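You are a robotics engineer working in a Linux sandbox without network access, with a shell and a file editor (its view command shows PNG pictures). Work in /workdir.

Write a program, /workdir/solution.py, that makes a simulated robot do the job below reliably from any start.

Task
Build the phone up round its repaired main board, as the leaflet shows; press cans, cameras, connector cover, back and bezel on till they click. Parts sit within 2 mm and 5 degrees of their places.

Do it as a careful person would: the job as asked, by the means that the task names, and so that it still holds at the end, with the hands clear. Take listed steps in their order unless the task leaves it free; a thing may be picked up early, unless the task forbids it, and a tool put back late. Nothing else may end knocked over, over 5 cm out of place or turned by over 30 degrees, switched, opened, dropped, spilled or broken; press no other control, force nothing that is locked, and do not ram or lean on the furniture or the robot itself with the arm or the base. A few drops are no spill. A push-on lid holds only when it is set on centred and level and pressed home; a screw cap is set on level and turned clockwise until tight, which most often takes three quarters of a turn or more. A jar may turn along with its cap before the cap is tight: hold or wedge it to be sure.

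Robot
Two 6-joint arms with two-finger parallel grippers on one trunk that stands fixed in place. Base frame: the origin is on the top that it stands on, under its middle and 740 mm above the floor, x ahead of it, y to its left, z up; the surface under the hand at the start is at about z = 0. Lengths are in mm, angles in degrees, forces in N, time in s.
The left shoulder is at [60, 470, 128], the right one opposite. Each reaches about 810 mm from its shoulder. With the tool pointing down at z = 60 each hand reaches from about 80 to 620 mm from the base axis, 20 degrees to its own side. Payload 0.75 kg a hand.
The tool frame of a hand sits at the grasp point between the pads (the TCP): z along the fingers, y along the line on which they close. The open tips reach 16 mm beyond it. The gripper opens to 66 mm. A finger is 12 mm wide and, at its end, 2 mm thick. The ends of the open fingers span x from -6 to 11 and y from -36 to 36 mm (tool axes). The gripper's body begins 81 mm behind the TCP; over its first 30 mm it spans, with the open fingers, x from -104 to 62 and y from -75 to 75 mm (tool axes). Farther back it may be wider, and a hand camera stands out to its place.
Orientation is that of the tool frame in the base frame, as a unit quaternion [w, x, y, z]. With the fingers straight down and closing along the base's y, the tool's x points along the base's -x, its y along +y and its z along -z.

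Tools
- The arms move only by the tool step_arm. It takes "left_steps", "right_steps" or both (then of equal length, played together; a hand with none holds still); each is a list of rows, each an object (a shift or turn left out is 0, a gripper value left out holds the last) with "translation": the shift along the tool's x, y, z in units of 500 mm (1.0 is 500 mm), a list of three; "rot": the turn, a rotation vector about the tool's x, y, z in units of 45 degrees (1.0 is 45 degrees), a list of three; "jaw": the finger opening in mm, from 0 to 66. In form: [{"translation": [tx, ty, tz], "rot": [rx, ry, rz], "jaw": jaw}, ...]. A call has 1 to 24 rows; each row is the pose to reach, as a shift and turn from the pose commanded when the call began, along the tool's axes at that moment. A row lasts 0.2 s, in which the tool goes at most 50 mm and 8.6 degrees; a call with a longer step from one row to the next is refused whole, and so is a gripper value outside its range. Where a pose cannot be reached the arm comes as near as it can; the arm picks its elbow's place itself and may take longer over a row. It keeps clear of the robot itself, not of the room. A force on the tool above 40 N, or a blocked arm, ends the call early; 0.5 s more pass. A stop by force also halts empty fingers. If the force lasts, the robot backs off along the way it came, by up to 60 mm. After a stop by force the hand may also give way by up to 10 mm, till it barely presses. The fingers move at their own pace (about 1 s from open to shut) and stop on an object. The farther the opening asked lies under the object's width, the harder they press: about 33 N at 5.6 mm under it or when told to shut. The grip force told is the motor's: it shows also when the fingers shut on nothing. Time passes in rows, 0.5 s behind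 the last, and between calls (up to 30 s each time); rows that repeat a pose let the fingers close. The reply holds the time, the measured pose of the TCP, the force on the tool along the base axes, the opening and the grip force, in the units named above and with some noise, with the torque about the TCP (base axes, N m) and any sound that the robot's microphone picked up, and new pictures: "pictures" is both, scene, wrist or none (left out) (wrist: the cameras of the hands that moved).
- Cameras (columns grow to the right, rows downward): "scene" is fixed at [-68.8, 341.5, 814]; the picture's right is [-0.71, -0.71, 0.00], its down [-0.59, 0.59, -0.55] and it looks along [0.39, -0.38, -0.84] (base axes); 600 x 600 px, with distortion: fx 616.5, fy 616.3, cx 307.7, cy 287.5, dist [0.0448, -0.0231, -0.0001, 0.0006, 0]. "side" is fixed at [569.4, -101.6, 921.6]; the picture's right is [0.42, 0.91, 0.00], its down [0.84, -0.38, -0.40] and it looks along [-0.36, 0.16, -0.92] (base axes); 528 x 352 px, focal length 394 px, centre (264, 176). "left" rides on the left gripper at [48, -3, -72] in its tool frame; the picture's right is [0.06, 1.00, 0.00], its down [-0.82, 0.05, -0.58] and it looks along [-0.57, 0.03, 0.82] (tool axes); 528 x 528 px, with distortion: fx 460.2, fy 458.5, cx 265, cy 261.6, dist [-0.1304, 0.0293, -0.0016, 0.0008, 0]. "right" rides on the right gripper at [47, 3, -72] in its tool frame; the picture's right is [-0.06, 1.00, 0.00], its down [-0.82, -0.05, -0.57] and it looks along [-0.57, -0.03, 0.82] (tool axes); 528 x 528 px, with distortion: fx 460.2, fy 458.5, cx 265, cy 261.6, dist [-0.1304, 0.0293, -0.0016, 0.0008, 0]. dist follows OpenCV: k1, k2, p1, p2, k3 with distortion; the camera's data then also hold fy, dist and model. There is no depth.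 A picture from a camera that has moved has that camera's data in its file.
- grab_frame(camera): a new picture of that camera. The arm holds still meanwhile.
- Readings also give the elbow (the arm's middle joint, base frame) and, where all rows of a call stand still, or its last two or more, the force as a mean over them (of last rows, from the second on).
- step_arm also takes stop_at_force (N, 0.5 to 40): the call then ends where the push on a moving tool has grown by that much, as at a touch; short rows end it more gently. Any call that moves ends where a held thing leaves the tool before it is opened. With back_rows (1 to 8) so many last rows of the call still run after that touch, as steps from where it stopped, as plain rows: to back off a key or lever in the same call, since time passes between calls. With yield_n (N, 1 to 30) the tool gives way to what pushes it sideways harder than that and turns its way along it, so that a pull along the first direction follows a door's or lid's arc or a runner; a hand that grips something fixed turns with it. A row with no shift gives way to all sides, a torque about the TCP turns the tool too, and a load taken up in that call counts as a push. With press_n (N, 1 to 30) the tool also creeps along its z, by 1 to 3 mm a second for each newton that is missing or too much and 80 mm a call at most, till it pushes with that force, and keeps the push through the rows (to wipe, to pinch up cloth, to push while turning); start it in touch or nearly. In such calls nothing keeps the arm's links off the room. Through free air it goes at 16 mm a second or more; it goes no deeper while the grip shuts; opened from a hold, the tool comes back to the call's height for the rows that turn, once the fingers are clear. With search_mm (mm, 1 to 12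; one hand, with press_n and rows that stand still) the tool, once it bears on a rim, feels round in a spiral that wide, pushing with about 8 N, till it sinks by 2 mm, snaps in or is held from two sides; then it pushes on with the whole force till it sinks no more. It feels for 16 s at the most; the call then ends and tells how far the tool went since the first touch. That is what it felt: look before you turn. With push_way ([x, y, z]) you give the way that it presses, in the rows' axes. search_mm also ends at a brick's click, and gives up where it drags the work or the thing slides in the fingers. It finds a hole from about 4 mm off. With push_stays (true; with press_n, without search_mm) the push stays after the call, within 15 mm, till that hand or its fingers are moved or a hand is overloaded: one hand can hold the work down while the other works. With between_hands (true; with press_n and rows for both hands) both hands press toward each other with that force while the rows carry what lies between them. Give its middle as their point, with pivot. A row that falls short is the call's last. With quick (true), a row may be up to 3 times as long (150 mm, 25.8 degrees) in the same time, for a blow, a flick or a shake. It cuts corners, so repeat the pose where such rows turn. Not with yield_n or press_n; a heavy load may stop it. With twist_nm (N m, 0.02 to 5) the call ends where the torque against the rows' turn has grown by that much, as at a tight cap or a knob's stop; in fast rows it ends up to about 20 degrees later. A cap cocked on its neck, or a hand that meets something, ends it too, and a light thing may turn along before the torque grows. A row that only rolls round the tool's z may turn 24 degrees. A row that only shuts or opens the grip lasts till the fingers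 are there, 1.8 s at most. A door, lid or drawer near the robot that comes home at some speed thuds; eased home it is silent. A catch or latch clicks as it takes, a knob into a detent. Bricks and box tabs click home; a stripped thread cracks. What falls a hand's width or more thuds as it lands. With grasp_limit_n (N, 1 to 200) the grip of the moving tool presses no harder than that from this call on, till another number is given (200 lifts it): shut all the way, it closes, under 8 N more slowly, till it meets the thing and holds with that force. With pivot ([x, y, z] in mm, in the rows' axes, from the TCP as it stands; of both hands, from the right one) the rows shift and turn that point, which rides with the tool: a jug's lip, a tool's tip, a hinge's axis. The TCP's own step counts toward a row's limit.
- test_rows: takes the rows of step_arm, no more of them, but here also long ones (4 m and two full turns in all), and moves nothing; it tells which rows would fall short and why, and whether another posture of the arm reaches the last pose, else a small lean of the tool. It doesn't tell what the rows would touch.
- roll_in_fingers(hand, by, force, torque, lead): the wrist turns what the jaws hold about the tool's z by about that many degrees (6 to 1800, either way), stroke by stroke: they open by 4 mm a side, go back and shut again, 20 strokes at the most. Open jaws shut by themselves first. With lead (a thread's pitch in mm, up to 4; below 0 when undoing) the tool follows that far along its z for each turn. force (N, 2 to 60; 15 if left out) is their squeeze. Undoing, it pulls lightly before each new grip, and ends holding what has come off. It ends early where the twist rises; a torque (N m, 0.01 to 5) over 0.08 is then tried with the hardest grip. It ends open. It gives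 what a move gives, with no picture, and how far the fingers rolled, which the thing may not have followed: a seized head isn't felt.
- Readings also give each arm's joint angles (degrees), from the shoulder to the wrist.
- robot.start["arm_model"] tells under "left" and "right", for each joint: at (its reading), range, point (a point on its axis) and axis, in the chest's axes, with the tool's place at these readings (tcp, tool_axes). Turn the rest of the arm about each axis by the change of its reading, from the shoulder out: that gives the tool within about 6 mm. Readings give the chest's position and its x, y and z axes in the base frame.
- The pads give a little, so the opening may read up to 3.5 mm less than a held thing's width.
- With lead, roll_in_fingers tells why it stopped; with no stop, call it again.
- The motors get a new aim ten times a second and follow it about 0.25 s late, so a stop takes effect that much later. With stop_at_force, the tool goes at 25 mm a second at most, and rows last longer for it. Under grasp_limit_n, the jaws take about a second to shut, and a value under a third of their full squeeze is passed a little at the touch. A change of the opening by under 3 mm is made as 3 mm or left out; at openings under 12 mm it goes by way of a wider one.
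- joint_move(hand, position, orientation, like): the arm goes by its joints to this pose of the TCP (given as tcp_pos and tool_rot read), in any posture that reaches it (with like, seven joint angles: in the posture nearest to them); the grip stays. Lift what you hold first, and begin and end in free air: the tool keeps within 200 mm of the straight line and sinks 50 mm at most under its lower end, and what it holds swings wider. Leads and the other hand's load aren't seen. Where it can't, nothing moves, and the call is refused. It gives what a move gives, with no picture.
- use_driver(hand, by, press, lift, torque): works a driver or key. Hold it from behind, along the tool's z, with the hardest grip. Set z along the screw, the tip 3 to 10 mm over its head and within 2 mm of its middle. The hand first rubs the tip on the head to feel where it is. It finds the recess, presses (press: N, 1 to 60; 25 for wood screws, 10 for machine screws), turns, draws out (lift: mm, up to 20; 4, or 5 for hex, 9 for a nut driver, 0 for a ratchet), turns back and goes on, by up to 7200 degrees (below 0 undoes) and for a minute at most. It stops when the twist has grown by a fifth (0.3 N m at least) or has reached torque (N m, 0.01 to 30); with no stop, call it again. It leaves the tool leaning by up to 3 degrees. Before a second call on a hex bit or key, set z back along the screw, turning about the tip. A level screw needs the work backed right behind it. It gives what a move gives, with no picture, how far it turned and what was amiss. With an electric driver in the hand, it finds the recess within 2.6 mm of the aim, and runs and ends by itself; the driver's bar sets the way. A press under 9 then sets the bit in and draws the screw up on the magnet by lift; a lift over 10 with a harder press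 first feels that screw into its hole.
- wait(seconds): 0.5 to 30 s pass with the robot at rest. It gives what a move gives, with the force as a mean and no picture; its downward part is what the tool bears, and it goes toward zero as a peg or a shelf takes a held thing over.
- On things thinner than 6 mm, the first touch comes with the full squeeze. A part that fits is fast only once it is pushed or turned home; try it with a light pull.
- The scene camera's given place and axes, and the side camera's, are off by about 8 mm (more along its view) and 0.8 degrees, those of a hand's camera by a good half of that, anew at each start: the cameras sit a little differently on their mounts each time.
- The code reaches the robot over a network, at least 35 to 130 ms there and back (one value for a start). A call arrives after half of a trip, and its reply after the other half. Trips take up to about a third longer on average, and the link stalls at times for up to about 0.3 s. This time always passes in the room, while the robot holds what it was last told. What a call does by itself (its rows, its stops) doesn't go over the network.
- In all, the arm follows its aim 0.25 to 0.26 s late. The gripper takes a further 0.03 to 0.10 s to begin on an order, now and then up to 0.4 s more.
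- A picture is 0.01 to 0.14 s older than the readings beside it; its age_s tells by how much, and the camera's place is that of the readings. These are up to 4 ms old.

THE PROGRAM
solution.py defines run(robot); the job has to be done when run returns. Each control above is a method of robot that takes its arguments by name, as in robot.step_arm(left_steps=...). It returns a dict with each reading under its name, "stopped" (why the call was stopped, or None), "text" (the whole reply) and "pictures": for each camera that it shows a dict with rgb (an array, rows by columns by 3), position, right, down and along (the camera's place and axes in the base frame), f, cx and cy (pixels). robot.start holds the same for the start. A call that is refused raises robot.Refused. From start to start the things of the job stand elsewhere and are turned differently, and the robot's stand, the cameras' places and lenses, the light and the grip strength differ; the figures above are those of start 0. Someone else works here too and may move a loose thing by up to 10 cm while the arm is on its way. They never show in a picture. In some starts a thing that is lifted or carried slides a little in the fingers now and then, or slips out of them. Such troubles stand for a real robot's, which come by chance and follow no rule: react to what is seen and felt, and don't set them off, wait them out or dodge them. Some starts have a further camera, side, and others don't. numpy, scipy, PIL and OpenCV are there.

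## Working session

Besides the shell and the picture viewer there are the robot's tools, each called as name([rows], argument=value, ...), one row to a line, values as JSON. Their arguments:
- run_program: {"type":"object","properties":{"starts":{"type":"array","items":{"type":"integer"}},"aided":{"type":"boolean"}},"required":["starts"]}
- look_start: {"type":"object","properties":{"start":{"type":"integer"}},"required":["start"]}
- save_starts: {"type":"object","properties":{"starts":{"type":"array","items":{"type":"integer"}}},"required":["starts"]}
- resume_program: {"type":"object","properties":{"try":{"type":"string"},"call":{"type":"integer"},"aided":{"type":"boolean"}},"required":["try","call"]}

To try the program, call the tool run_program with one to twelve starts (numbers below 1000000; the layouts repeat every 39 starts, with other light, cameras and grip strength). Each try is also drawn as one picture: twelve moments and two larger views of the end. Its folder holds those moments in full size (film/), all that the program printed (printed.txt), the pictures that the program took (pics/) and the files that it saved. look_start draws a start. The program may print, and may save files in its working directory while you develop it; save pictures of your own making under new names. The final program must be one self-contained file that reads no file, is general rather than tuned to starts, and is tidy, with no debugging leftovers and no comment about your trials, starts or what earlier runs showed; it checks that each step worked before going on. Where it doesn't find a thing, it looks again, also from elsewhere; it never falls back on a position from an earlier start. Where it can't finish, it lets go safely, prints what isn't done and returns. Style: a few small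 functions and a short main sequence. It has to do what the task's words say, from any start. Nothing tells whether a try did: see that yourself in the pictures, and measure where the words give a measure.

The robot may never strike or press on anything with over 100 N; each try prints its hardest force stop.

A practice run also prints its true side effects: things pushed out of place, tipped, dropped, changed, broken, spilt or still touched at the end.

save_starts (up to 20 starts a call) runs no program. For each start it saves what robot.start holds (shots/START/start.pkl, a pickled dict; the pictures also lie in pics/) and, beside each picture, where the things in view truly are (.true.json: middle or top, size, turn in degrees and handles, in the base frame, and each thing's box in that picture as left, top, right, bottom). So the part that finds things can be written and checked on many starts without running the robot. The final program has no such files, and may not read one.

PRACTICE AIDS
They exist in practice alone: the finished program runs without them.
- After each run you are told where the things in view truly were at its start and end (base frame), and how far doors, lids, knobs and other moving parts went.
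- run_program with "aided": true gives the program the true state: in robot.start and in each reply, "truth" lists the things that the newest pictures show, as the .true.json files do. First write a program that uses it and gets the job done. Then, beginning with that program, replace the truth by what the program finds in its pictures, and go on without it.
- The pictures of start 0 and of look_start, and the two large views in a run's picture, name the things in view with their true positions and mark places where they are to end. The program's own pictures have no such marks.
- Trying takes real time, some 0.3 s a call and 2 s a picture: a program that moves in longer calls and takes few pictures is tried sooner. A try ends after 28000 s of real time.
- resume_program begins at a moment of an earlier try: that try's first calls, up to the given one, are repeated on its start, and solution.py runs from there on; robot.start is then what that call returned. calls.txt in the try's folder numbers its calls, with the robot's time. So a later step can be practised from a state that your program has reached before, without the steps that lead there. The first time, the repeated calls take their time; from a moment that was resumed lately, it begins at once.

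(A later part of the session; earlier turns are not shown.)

run_program(starts=[1,3])

```text
start 1: the program ran to its end; ended at 647 s after 515 calls; force stops 5, the hardest at 40 N; side effects: none; picture: runs/021_start1/film.png
truly, at the start (base frame, mm): repaired main board middle [245.0, 223.0, 16.0], turned -103.0 degrees; phone earpiece middle [344.0, 116.0, 15.0], turned -103.0 degrees; coin motor middle [227.0, 145.0, 15.0], turned -103.0 degrees; loudspeaker box middle [416.0, 190.0, 16.0], turned -103.0 degrees; small charging board middle [401.0, 121.0, 15.0], turned -103.0 degrees; flat phone battery middle [242.0, -165.0, 15.0], turned -102.0 degrees; charging coil plate middle [320.0, -182.0, 13.0], turned -102.0 degrees; sim card carrier middle [406.0, -188.0, 15.0], turned -102.0 degrees; large shield can middle [310.0, 218.0, 14.0], turned -103.0 degrees; small shield can middle [300.0, 174.0, 14.0], turned -103.0 degrees; connector cover middle [290.0, 128.0, 14.0], turned -103.0 degrees; large camera middle [364.0, 206.0, 15.0], turned -103.0 degrees; small camera middle [354.0, 163.0, 15.0], turned -103.0 degrees; teal phone back middle [271.0, -269.0, 14.0], turned -102.0 degrees; camera bezel middle [396.0, -259.0, 14.0], turned -102.0 degrees; open phone frame middle [308.0, 0.0, 27.0], turned -90.0 degrees
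truly, at the end (base frame, mm): repaired main board middle [348.0, 1.0, 28.0], turned -90.0 degrees; phone earpiece middle [375.0, 0.0, 27.0], turned -90.0 degrees; coin motor middle [265.0, 17.0, 27.0], turned -90.0 degrees; loudspeaker box middle [246.0, 18.0, 28.0], turned -90.0 degrees; small charging board middle [247.0, -12.0, 27.0], turned -90.0 degrees; flat phone battery middle [242.0, -165.0, 15.0], turned -102.0 degrees; charging coil plate middle [320.0, -182.0, 13.0], turned -102.0 degrees; sim card carrier middle [406.0, -188.0, 15.0], turned -102.0 degrees; large shield can middle [353.0, 0.0, 27.0], turned -91.0 degrees; small shield can middle [344.0, -19.0, 27.0], turned -94.0 degrees; connector cover middle [335.0, 0.0, 27.0], turned -90.0 degrees; large camera middle [357.0, 20.0, 28.0], turned -91.0 degrees; small camera middle [340.0, 20.0, 28.0], turned -90.0 degrees; teal phone back middle [271.0, -269.0, 14.0], turned -102.0 degrees; camera bezel middle [396.0, -259.0, 14.0], turned -102.0 degrees; open phone frame middle [308.0, 0.0, 27.0], turned -90.0 degrees
1 -0.06  0.47  0.36 -0.48]
  !! t=601.2 None ['stops so far: 5, the hardest at 40 N']
  !! t=602.5 None ['stops so far: 5, the hardest at 40 N']
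  !! t=603.9 None ['stops so far: 5, the hardest at 40 N']
  !! t=604.6 None ['stops so far: 5, the hardest at 40 N']
  !! t=606.6 None ['stops so far: 5, the hardest at 40 N']
  !! t=607.3 None ['stops so far: 5, the hardest at 40 N']
  !! t=609.4 None ['stops so far: 5, the hardest at 40 N']
  !! t=610.3 None ['stops so far: 5, the hardest at 40 N']
  !! t=611.3 None ['stops so far: 5, the hardest at 40 N']
  !! t=612.2 None ['stops so far: 5, the hardest at 40 N']
  !! t=613.0 None ['stops so far: 5, the hardest at 40 N']
  !! t=614.0 None ['stops so far: 5, the hardest at 40 N']
  !! t=615.8 None ['stops so far: 5, the hardest at 40 N']
  !! t=616.5 None ['stops so far: 5, the hardest at 40 N']
  !! t=618.8 None ['stops so far: 5, the hardest at 40 N']
  !! t=619.5 None ['stops so far: 5, the hardest at 40 N']
loudspeaker held 18.0 9.7 [-0.04 -0.01  2.91] tilt 0
  !! t=621.0 None ['stops so far: 5, the hardest at 40 N']
  !! t=622.3 None ['stops so far: 5, the hardest at 40 N']
  !! t=623.8 None ['stops so far: 5, the hardest at 40 N']
  !! t=624.5 None ['stops so far: 5, the hardest at 40 N']
  !! t=626.5 None ['stops so far: 5, the hardest at 40 N']
  !! t=627.3 None ['stops so far: 5, the hardest at 40 N']
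  !! t=629.1 None ['stops so far: 5, the hardest at 40 N']
  !! t=630.5 None ['stops so far: 5, the hardest at 40 N']
  !! t=631.4 None ['stops so far: 5, the hardest at 40 N']
  !! t=632.4 None ['stops so far: 5, the hardest at 40 N']
  !! t=633.4 None ['stops so far: 5, the hardest at 40 N']
  !! t=634.1 None ['stops so far: 5, the hardest at 40 N']
  !! t=635.2 None ['stops so far: 5, the hardest at 40 N']
  !! t=636.1 None ['stops so far: 5, the hardest at 40 N']
  !! t=637.1 None ['stops so far: 5, the hardest at 40 N']
  !! t=638.0 None ['stops so far: 5, the hardest at 40 N']
  !! t=639.0 None ['stops so far: 5, the hardest at 40 N']
  !! t=639.9 None ['stops so far: 5, the hardest at 40 N']
  !! t=640.7 None ['stops so far: 5, the hardest at 40 N']
loudspeaker drop 3.9 miss [ 0.16 -0.06  0.39  0.38  0.25  0.2 ]   !! t=642.4 None ['stops so far: 5, the hardest at 40 N']
  !! t=644.4 None ['stops so far: 5, the hardest at 40 N']
  !! t=646.2 None ['stops so far: 5, the hardest at 40 N']
  !! t=646.9 None ['stops so far: 5, the hardest at 40 N']
share 0.78 sits [-0.27 -0.05 -0.05  0.11 -0.49 -0.37]

start 3: the program ran to its end; ended at 547 s after 421 calls; force stops 3, the hardest at 40 N; side effects: none; picture: runs/021_start3/film.png
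truly, at the start (base frame, mm): repaired main board middle [154.0, 217.0, 16.0], turned -116.0 degrees; phone earpiece middle [225.0, 89.0, 15.0], turned -116.0 degrees; coin motor middle [119.0, 145.0, 15.0], turned -116.0 degrees; loudspeaker box middle [313.0, 144.0, 16.0], turned -116.0 degrees; small charging board middle [282.0, 81.0, 15.0], turned -116.0 degrees; flat phone battery middle [246.0, -191.0, 15.0], turned -106.0 degrees; charging coil plate middle [322.0, -214.0, 13.0], turned -106.0 degrees; sim card carrier middle [407.0, -226.0, 15.0], turned -106.0 degrees; large shield can middle [217.0, 197.0, 14.0], turned -116.0 degrees; small shield can middle [197.0, 157.0, 14.0], turned -116.0 degrees; connector cover middle [176.0, 114.0, 14.0], turned -116.0 degrees; large camera middle [266.0, 173.0, 15.0], turned -116.0 degrees; small camera middle [246.0, 132.0, 15.0], turned -116.0 degrees; teal phone back middle [267.0, -296.0, 14.0], turned -106.0 degrees; camera bezel middle [392.0, -296.0, 14.0], turned -106.0 degrees; open phone frame middle [308.0, -50.0, 27.0], turned -90.0 degrees
truly, at the end (base frame, mm): repaired main board middle [349.0, -49.0, 28.0], turned -90.0 degrees; coin motor middle [265.0, -32.0, 27.0], turned -92.0 degrees; loudspeaker box middle [247.0, -32.0, 28.0], turned -90.0 degrees; small charging board middle [246.0, -62.0, 27.0], turned -91.0 degrees; flat phone battery middle [246.0, -191.0, 15.0], turned -106.0 degrees; charging coil plate middle [322.0, -214.0, 13.0], turned -106.0 degrees; sim card carrier middle [407.0, -226.0, 15.0], turned -106.0 degrees; large shield can middle [217.0, 197.0, 14.0], turned -116.0 degrees; small shield can middle [197.0, 157.0, 14.0], turned -116.0 degrees; connector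 cover middle [335.0, -50.0, 29.0], turned -90.0 degrees; large camera middle [358.0, -30.0, 28.0], turned -90.0 degrees; small camera middle [341.0, -30.0, 28.0], turned -91.0 degrees; teal phone back middle [267.0, -296.0, 14.0], turned -106.0 degrees; camera bezel middle [392.0, -296.0, 14.0], turned -106.0 degrees; open phone frame middle [308.0, -50.0, 27.0], turned -90.0 degrees; small parts board middle [215.0, 148.0, 7.0], turned -116.0 degrees
: 3, the hardest at 40 N']
  !! t=503.2 None ['stops so far: 3, the hardest at 40 N']
  !! t=504.2 None ['stops so far: 3, the hardest at 40 N']
  !! t=505.1 None ['stops so far: 3, the hardest at 40 N']
  !! t=506.1 None ['stops so far: 3, the hardest at 40 N']
  !! t=507.1 None ['stops so far: 3, the hardest at 40 N']
  !! t=508.0 None ['stops so far: 3, the hardest at 40 N']
  !! t=508.8 None ['stops so far: 3, the hardest at 40 N']
  !! t=509.8 None ['stops so far: 3, the hardest at 40 N']
  !! t=511.5 None ['stops so far: 3, the hardest at 40 N']
  !! t=512.3 None ['stops so far: 3, the hardest at 40 N']
  !! t=514.5 None ['stops so far: 3, the hardest at 40 N']
  !! t=515.3 None ['stops so far: 3, the hardest at 40 N']
loudspeaker held 18.0 8.9 [-0.19 -0.04  1.99] tilt 1
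  !! t=516.7 None ['stops so far: 3, the hardest at 40 N']
  !! t=518.3 None ['stops so far: 3, the hardest at 40 N']
  !! t=519.7 None ['stops so far: 3, the hardest at 40 N']
  !! t=520.4 None ['stops so far: 3, the hardest at 40 N']
  !! t=522.3 None ['stops so far: 3, the hardest at 40 N']
  !! t=523.1 None ['stops so far: 3, the hardest at 40 N']
  !! t=524.9 None ['stops so far: 3, the hardest at 40 N']
  !! t=526.5 None ['stops so far: 3, the hardest at 40 N']
  !! t=527.4 None ['stops so far: 3, the hardest at 40 N']
  !! t=528.4 None ['stops so far: 3, the hardest at 40 N']
  !! t=529.3 None ['stops so far: 3, the hardest at 40 N']
  !! t=530.1 None ['stops so far: 3, the hardest at 40 N']
  !! t=531.1 None ['stops so far: 3, the hardest at 40 N']
  !! t=532.1 None ['stops so far: 3, the hardest at 40 N']
  !! t=533.0 None ['stops so far: 3, the hardest at 40 N']
  !! t=534.0 None ['stops so far: 3, the hardest at 40 N']
  !! t=534.9 None ['stops so far: 3, the hardest at 40 N']
  !! t=535.9 None ['stops so far: 3, the hardest at 40 N']
  !! t=536.8 None ['stops so far: 3, the hardest at 40 N']
  !! t=537.8 None ['stops so far: 3, the hardest at 40 N']
  !! t=538.7 None ['stops so far: 3, the hardest at 40 N']
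  !! t=539.7 None ['stops so far: 3, the hardest at 40 N']
  !! t=540.4 None ['stops so far: 3, the hardest at 40 N']
loudspeaker drop 4.8 miss [ 0.    0.18 -0.18  0.38  0.14  0.01]   !! t=542.2 None ['stops so far: 3, the hardest at 40 N']
  !! t=544.2 None ['stops so far: 3, the hardest at 40 N']
  !! t=546.4 None ['stops so far: 3, the hardest at 40 N']
  !! t=547.2 None ['stops so far: 3, the hardest at 40 N']
share 0.70 sits [ 0.1   0.14 -0.12 -0.13  0.06  0.01]
```

```bash
cd /workdir; ls; wc -l src/*.py dev/*.py | tail -50
```

```text
__pycache__
dev
mk.sh
pics
runs
shots
solution.py
src
start0
    14 src/00_head.py
   111 src/10_geom.py
   251 src/30_vision.py
    72 src/35_models.py
    51 src/40_kin.py
   182 src/50_arm.py
    89 src/60_bench.py
   162 src/70_parts.py
    13 dev/an.py
    54 dev/ba.py
    64 dev/ba_finger.py
    26 dev/ba_frame.py
    57 dev/ba_mats.py
    20 dev/cam.py
    20 dev/data.py
    15 dev/e1.py
    34 dev/e10.py
    12 dev/e11.py
    26 dev/e12.py
    16 dev/e13.py
    16 dev/e14.py
    37 dev/e2.py
    12 dev/e3.py
    38 dev/e4.py
    14 dev/e5.py
    21 dev/e6.py
    17 dev/e7.py
    24 dev/e8.py
    35 dev/e9.py
    24 dev/errs.py
    13 dev/head.py
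    23 dev/kin.py
    32 dev/lib0.py
    56 dev/log.py
    19 dev/mont.py
    11 dev/show.py
    10 dev/t.py
    21 dev/t2.py
     9 dev/truths.py
   204 dev/vision_old.py
  1925 total
```

```bash
cd /workdir; cat src/00_head.py src/10_geom.py src/30_vision.py
```

```text
"""Builds the phone up part by part, with the hand cameras guiding every pick and every placing."""
from dataclasses import dataclass

import cv2
import numpy as np
from numpy.linalg import inv, norm, solve
from scipy.linalg import block_diag
from scipy.spatial.transform import Rotation


class Trouble(Exception):
    """A step did not work."""


# ---------------------------------------------------------------- geometry (mm, degrees)


def turn(axis, degrees):
    return cv2.Rodrigues(np.radians(degrees) * np.eye(3)["xyz".index(axis)])[0]


def pose(xyz=(0, 0, 0), rot=np.eye(3)):
    T = np.eye(4)
    T[:3, :3], T[:3, 3] = rot, xyz
    return T


def flat(x=0, y=0, z=0, yaw=0):
    return pose((x, y, z), turn("z", yaw))


def twist(v):
    """The pose of a shift and a rotation vector."""
    return pose(v[:3], cv2.Rodrigues(np.radians(v[3:]))[0])


def untwist(T):
    return np.r_[T[:3, 3], Rotation.from_matrix(T[:3, :3]).as_rotvec(degrees=True)]


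def adjoint(T):
    """Turns a small twist of frame T into the same twist in T's parent."""
    A = block_diag(T[:3, :3], T[:3, :3])
    A[:3, 3:] = np.radians(np.cross(T[:3, 3], T[:3, :3].T).T)
    return A


def carry(T, points):
    return np.asarray(points) @ T[:3, :3].T + T[:3, 3]


def unit(v):
    return v / (norm(v, axis=-1, keepdims=True) + 1e-9)


def yaw_of(T):
    return np.degrees(np.arctan2(T[1, 0], T[0, 0]))


def tilt_of(T):
    return np.degrees(np.arccos(min(T[2, 2], 1)))


class World:
    """A tree of frames, with a Kalman filter over the errors of all their poses."""

    def __init__(self):
        self.parent, self.nominal, self.error, self.slot = {}, {}, {}, {}
        self.cov = np.zeros((0, 0))

    def put(self, name, parent, T, spread):
        if name not in self.slot:
            self.slot[name] = slice(len(self.cov), len(self.cov) + 6)
            self.cov = np.pad(self.cov, (0, 6))
        self.parent[name], self.nominal[name], self.error[name] = parent, T, np.eye(4)
        self.cov[self.slot[name]] = self.cov[:, self.slot[name]] = 0
        self.loosen(name, spread)

    def move(self, name, parent, spread):
        """Hang a frame on another parent, where it is now."""
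        change = np.eye(len(self.cov))
        change[self.slot[name]] = self.lever(name, parent)
        self.cov = change @ self.cov @ change.T
        self.nominal[name], self.error[name], self.parent[name] = self.at(name, parent), np.eye(4), parent
        self.loosen(name, spread)

    def loosen(self, name, spread):
        self.cov[self.slot[name], self.slot[name]] += np.diag(np.square(spread))

    def chain(self, name):
        """Each frame from the root down to this one, with its pose in the base frame."""
        if name is None:
            return [(None, np.eye(4))]
        above = self.chain(self.parent[name])
        return above + [(name, above[-1][1] @ self.nominal[name] @ self.error[name])]

    def at(self, name, within=None):
        return inv(self.chain(within)[-1][1]) @ self.chain(name)[-1][1]

    def lever(self, name, within):
        """How the errors of all frames twist one frame as seen from another."""
        H, back = np.zeros((6, len(self.cov))), inv(self.at(name))
        for end, sign in (name, 1), (within, -1):
            for frame, T in self.chain(end)[1:]:
                H[:, self.slot[frame]] += sign * adjoint(back @ T)
        return H

    def doubt(self, name, within):
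        H = self.lever(name, within)
        return H @ self.cov @ H.T + 1e-6 * np.eye(6)

    def correct(self, name, within, fit):
        """Take in where a picture showed one frame within another."""
        total = np.zeros(len(self.cov))
        for _ in range(3):
            H, miss = self.lever(name, within), untwist(inv(fit.pose) @ self.at(name, within))
            gain = self.cov @ H.T @ inv(np.eye(6) + fit.information @ H @ self.cov @ H.T)
            step = gain @ (fit.pull - fit.information @ (miss - H @ total)) - total
            total += step
            for frame, slot in self.slot.items():
                self.error[frame] = self.error[frame] @ twist(step[slot])
        self.cov -= gain @ fit.information @ H @ self.cov
        self.cov = (self.cov + self.cov.T) / 2


# ---------------------------------------------------------------- seeing

EDGE_NOISE = 1.2


def outline(x, y, w, h, r, spacing):
    """Points round a rounded rectangle, and the outward normals there."""
    points, normals = [], []
    for k, (u, v) in enumerate([(1, 1), (-1, 1), (-1, -1), (1, -1)]):
        corner = np.array([u * (w / 2 - r), v * (h / 2 - r)])
        n = int(np.ceil(r * 1.57 / spacing))
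        a = np.pi / 2 * (k + (np.arange(n) + .5) / max(n, 1))
        arc = np.c_[np.cos(a), np.sin(a)]
        out = np.array([(0, 1), (-1, 0), (0, -1), (1, 0)][k])
        length = (h if k % 2 else w) - 2 * r
        n = int(round(length / spacing))
        along = np.outer((np.arange(n) + .5) / max(n, 1) * length, (-out[1], out[0]))
        points += [corner + r * arc, corner + r * out + along]
        normals += [arc, np.tile(out, (n, 1))]
    return np.vstack(points) + (x, y), np.vstack(normals)


class Body:
    """A rigid thing as a height map of rounded rectangles, each painted over the ones before."""
    CELL = .1

    def __init__(self, bottom, shapes):
        self.bottom, self.shapes = bottom, shapes
        self.tops = np.array([-np.inf] + [s[5] for s in shapes])
        self.colours = np.array([(0, 0, 0)] + [s[6] for s in shapes], float)
        self.half = np.max([np.abs(s[:2]) + np.array(s[2:4]) / 2 for s in shapes], 0) + 1
        self.map = np.zeros((2 * self.half / self.CELL).astype(int)[::-1], np.uint8)
        for k, shape in enumerate(shapes, 1):
            rim = (outline(*shape[:5], self.CELL)[0] + self.half) / self.CELL
            cv2.fillConvexPoly(self.map, rim.astype(np.int32), k)
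        self.levels = np.unique(np.r_[self.tops[1:], np.arange(bottom, self.tops.max(), .3)])[::-1]
        self.points, self.tangents = map(np.vstack, zip(*map(self.edges, range(len(shapes)))))

    def at(self, xy):
        cell = ((xy + self.half) / self.CELL).astype(int)
        return self.map[cell[..., 1].clip(0, len(self.map) - 1), cell[..., 0].clip(0, self.map.shape[1] - 1)]

    def edges(self, k):
        """Points on the upper and lower edges of one shape, with the edges' directions."""
        shape = self.shapes[k]
        xy, out = outline(*shape[:5], np.clip(max(shape[2:4]) / 40, .7, 3))
        inner, outer = self.at(xy - .2 * out), self.at(xy + .2 * out)
        high = np.maximum(self.tops[inner], self.tops[outer])
        low = np.minimum(self.tops[inner], self.tops[outer]).clip(self.bottom)
        own = (inner == k + 1) & (outer <= k)
        step = own & (high - low > .3)
        tangent = np.c_[-out[:, 1], out[:, 0], 0 * high]
        return np.r_[np.c_[xy, high][own], np.c_[xy, low][step]], np.r_[tangent[own], tangent[step]]

    def cast(self, T, rays):
        """Depth and colour where the camera's rays meet this body, whose pose in the camera is T."""
        eye, rays = inv(T)[:3, 3], rays @ T[:3, :3]
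        depth, colour = np.full(len(rays), np.inf), np.zeros((len(rays), 3))
        t = (self.levels - eye[2]) / np.minimum(rays[:, 2:], -1e-3)
        ends = eye[:2] + t[:, [0, -1], None] * rays[:, None, :2]
        near = np.flatnonzero(((ends.min(1) < self.half) & (ends.max(1) > -self.half)).all(1) & (t[:, 0] > 0))
        shape = self.at(eye[:2] + t[near, :, None] * rays[near, None, :2])
        inside = self.tops[shape] >= self.levels
        hit = np.flatnonzero(inside.any(1))
        level = inside[hit].argmax(1)
        shape = shape[hit, level]
        shade = np.where(self.tops[shape] > self.levels[level], .8, 1)
        depth[near[hit]], colour[near[hit]] = t[near[hit], level], self.colours[shape] * shade[:, None]
        return depth, colour


class View:
    """One picture. A scene is a list of bodies, each with its pose in the camera."""

    def __init__(self, picture):
        self.rgb = cv2.GaussianBlur(picture["rgb"].astype(np.float32), (0, 0), .7)
        self.f = np.array([picture["f"], picture.get("fy", picture["f"])])
        self.centre = np.array([picture["cx"], picture["cy"]])
        self.dist = picture.get("dist", np.zeros(5))
        axes = np.array([picture["right"], picture["down"], picture["along"]]).T
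        self.given = pose(picture["position"], Rotation.from_matrix(axes).as_matrix())
        self.clear = np.zeros(self.rgb.shape[:2], np.uint8)
        self.clear[4:-4, 4:-4] = 1

    def pixels(self, points):
        k1, k2, p1, p2, k3 = self.dist
        x, y = np.moveaxis(points[..., :2] / np.maximum(points[..., 2:], 1e-3), -1, 0).clip(-1.2, 1.2)
        r = x * x + y * y
        radial = 1 + r * (k1 + r * (k2 + r * k3))
        return np.stack([x * radial + 2 * p1 * x * y + p2 * (r + 2 * x * x),
                         y * radial + 2 * p2 * x * y + p1 * (r + 2 * y * y)], -1) * self.f + self.centre

    def sample(self, uv, blur=0):
        image = cv2.GaussianBlur(self.rgb, (0, 0), blur) if blur else self.rgb
        return cv2.remap(image, uv.astype(np.float32), None, cv2.INTER_LINEAR)

    def shows(self, uv):
        return self.clear[uv[..., 1].clip(0, len(self.clear) - 1).astype(int),
                          uv[..., 0].clip(0, self.clear.shape[1] - 1).astype(int)] > 0

    def edges(self, body, T, scene):
        """The edge points of a body that should show in a scene, with the change of colour at each."""
        points, tangents = carry(T, body.points), body.tangents @ T[:3, :3].T
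        shown = self.shows(self.pixels(points))
        points, aside = points[shown], self.aside(points[shown], tangents[shown])
        rays = np.r_[points + 1.3 * aside, points - 1.3 * aside] / np.tile(points[:, 2:], (2, 1))
        depth, colour = np.full(len(rays), np.inf), np.tile(np.array(TABLE, float), (len(rays), 1))
        for other, P in scene:
            d, c = other.cast(P, rays)
            colour[d < depth], depth = c[d < depth], np.minimum(d, depth)
        ahead, behind = colour.reshape(2, -1, 3)
        contrast = norm(unit(ahead) - unit(behind), axis=1) + np.abs(np.log(ahead.sum(1) / behind.sum(1)))
        good = (norm(ahead - behind, axis=1) > 22) & (contrast > .25)
        good &= np.abs(depth.reshape(2, -1).min(0) - points[:, 2]) < 1 + points[:, 2] / 150
        return Edges(self, T, points[good], aside[good], (ahead - behind)[good])

    def aside(self, points, tangents):
        """A step of one pixel across each edge."""
        return unit(np.cross(points, tangents)) * points[:, 2:] / self.f[0]

    def spot(self, camera, pattern, scale, middle, reach):
        """Poses, best first, at which a pattern lies flat within reach of a point, each with its likeness."""
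        filled = np.where(self.clear[..., None], self.rgb, np.median(self.rgb[::4, ::4], (0, 1))).astype(np.float32)
        filled = tints(cv2.GaussianBlur(filled, (0, 0), .4 * scale * self.f[0] / norm(camera[:3, 3] - middle)))
        size = np.array(pattern.shape[1::-1])
        spread, finds = int(reach / scale), []
        grid = lattice(size + 2 * spread, scale)
        for yaw in np.arange(-180, 180, 5):
            uv = self.pixels(carry(np.float32(inv(camera) @ flat(*middle, yaw)), grid))
            plan = cv2.remap(filled, np.float32(uv), None, cv2.INTER_LINEAR, borderMode=cv2.BORDER_REPLICATE)
            likeness = cv2.matchTemplate(plan, pattern, cv2.TM_CCOEFF_NORMED)
            _, best, _, cell = cv2.minMaxLoc(likeness)
            finds.append((best, flat(*middle, yaw) @ flat(*(np.array(cell) - spread) * scale)))
        return sorted(finds, key=lambda find: -find[0])


def tints(rgb):
    """Brightness and two colour differences, which a change of light shifts but hardly stretches."""
    return np.log(rgb + 15) @ np.float32([[.1, .1, .1], [-1, 1, 0], [-.5, -.5, 1]]).T


def lattice(size, scale):
    x, y = ((np.arange(n) - (n - 1) / 2) * scale for n in size)
    return np.float32(np.dstack([*np.meshgrid(x, y), np.zeros(size[::-1])]))


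def plan_of(things, scale, margin, ground):
    """Bodies at their poses, seen from straight above; the first is the largest."""
    size = (2 * (things[0][0].half + margin) / scale).astype(int)
    grid = lattice(3 * size, scale / 3)
    image = np.tile(np.float32(ground), (*grid.shape[:2], 1))
    for body, T in things:
        shape = body.at(carry(inv(T), grid)[..., :2])
        image[shape > 0] = body.colours[shape[shape > 0]]
    return tints(cv2.resize(cv2.GaussianBlur(image, (0, 0), 1.5), size, interpolation=cv2.INTER_AREA))


class Edges:
    """Edge points of one thing, in its own frame, to be matched to a picture."""

    def __init__(self, view, T, points, aside, change):
        self.view, self.change = view, change
        self.points, self.aside = carry(inv(T), points), aside @ T[:3, :3]

    def project(self, T):
        """Places and normals in the picture, and how a twist of pose T shifts each edge along its normal."""
        def pixels(P):
            return self.view.pixels(carry(P, self.points))
        uv = pixels(T)
        normals = unit(self.view.pixels(carry(T, self.points + self.aside)) - uv)
        return uv, normals, np.stack([((pixels(T @ twist(e / 100)) - uv) * normals).sum(1) * 100
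                                      for e in np.eye(6)], 1)

    def offsets(self, uv, normals, reach):
        """How far along its normal each edge truly lies, and a weight for that."""
        line = uv[:, None] + np.arange(-reach - 1, reach + 1.1, .5)[:, None] * normals[:, None]
        value = (self.view.sample(line) * unit(self.change)[:, None]).sum(2)
        slope = (value[:, 2:] - value[:, :-2]) * self.view.shows(line[:, 1:-1])
        steps = np.arange(-reach, reach + .1, .5)
        before, middle, after = slope[:, :-2], slope[:, 1:-1], slope[:, 2:]
        peaks = np.where((middle > before) & (middle >= after) & (before * after != 0), middle, 0)
        best = (np.sqrt(peaks.clip(0)) * np.exp(-(steps / reach) ** 2 / 2)).argmax(1)
        a, b, c, peak = (x[np.arange(len(uv)), best] for x in (before, middle, after, peaks))
        fine = .25 * (a - c) / np.minimum(a - 2 * b + c, -1e-6)
        return steps[best] + fine.clip(-.3, .3), ((peak - 2) / 6).clip(0, 1)

    def scores(self, T, moves, blur):
        """For each twist of pose T, how well the colours on both sides of the edges match."""
        some = np.linspace(0, len(self.points) - 1, min(len(self.points), 150)).astype(int)
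        points, aside, change = self.points[some], self.aside[some] * blur, self.change[some]
        turned = T[:3, :3] @ Rotation.from_rotvec(moves[:, 3:], degrees=True).as_matrix()
        uv = self.view.pixels(np.float32(np.r_[points + aside, points - aside]) @ np.float32(turned).mT
                              + np.float32(carry(T, moves[:, None, :3])))
        ahead, behind = np.split(self.view.sample(uv, blur / 2), 2, axis=1)
        along = ((ahead - behind) * unit(change)).sum(2)
        across = norm(ahead - behind - along[..., None] * unit(change), axis=2)
        seen = np.logical_and(*np.split(self.view.shows(uv), 2, axis=1))
        return (np.tanh(2 * (along - across * (along > 0)) / norm(change, axis=1).clip(40)) * seen).mean(1)

    def search(self, T, doubt):
        """Coarse to fine, the twists of pose T that are worth refining."""
        random, J = np.random.default_rng(0), self.project(T)[2]
        scatter = np.sqrt(((J @ doubt) * J).sum(1).mean())
        if scatter < 1.2:
            return []

        def draw(cov, count):
            return random.normal(size=(count, 6)) @ np.linalg.cholesky(cov).T
        blur = np.clip(scatter / 3, 1.5, 7)
        moves = 1.3 * draw(doubt, int(np.clip(30 * scatter ** 2, 200, 3000)))
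        for _ in range(2 if scatter < 4 else 5):
            odds = self.scores(T, moves, blur) - .002 * ((moves @ inv(doubt)) * moves).sum(1)
            best = moves[np.argsort(-odds)[:16]]
            near = inv(inv(doubt) + 6 * J.T @ J / len(J) / blur ** 2)
            moves, blur = np.r_[best, np.repeat(best, 20, 0) + draw(near, 320)], max(1.5, blur * .7)
        return best[[0, 3, 9]]

    def align(self, T, doubt, move, reaches):
        """Refine a twist of pose T by least squares."""
        prior = inv(doubt)
        for reach in reaches:
            uv, normals, J = self.project(T @ twist(move))
            (offset, weight), step = self.offsets(uv, normals, reach), np.zeros(6)
            noise = EDGE_NOISE ** 2 * max(1, len(uv) / 150)
            for _ in range(4):
                miss = offset - J @ step
                w = weight / (1 + (4 * miss / reach) ** 2) ** 2 / noise
                information = J.T @ (J * w[:, None])
                step = solve(information + prior, J.T @ (w * offset) - prior @ move)
            move = move + step
        met = (weight > .1) * np.exp(-(miss / 1.2) ** 2)
        share = met.sum() / max(self.view.shows(uv).sum(), .6 * len(uv))
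        return Fit(T @ twist(move), share, move, information, prior @ move)

    def fit(self, T, doubt):
        if len(self.points) < 12:
            return Fit(T, np.nan)
        fits = [self.align(T, doubt, move, (4, 3, 2)) for move in (np.zeros(6), *self.search(T, doubt))]
        best = max(fits, key=lambda fit: fit.share - .002 * fit.move @ fit.pull)
        return self.align(T, doubt, best.move, (2, 2))


@dataclass
class Fit:
    """A pose in a picture, the share of edges that met there, and how firmly and which way they pull on it."""
    pose: np.ndarray
    share: float
    move: np.ndarray = None
    information: np.ndarray = None
    pull: np.ndarray = None
```

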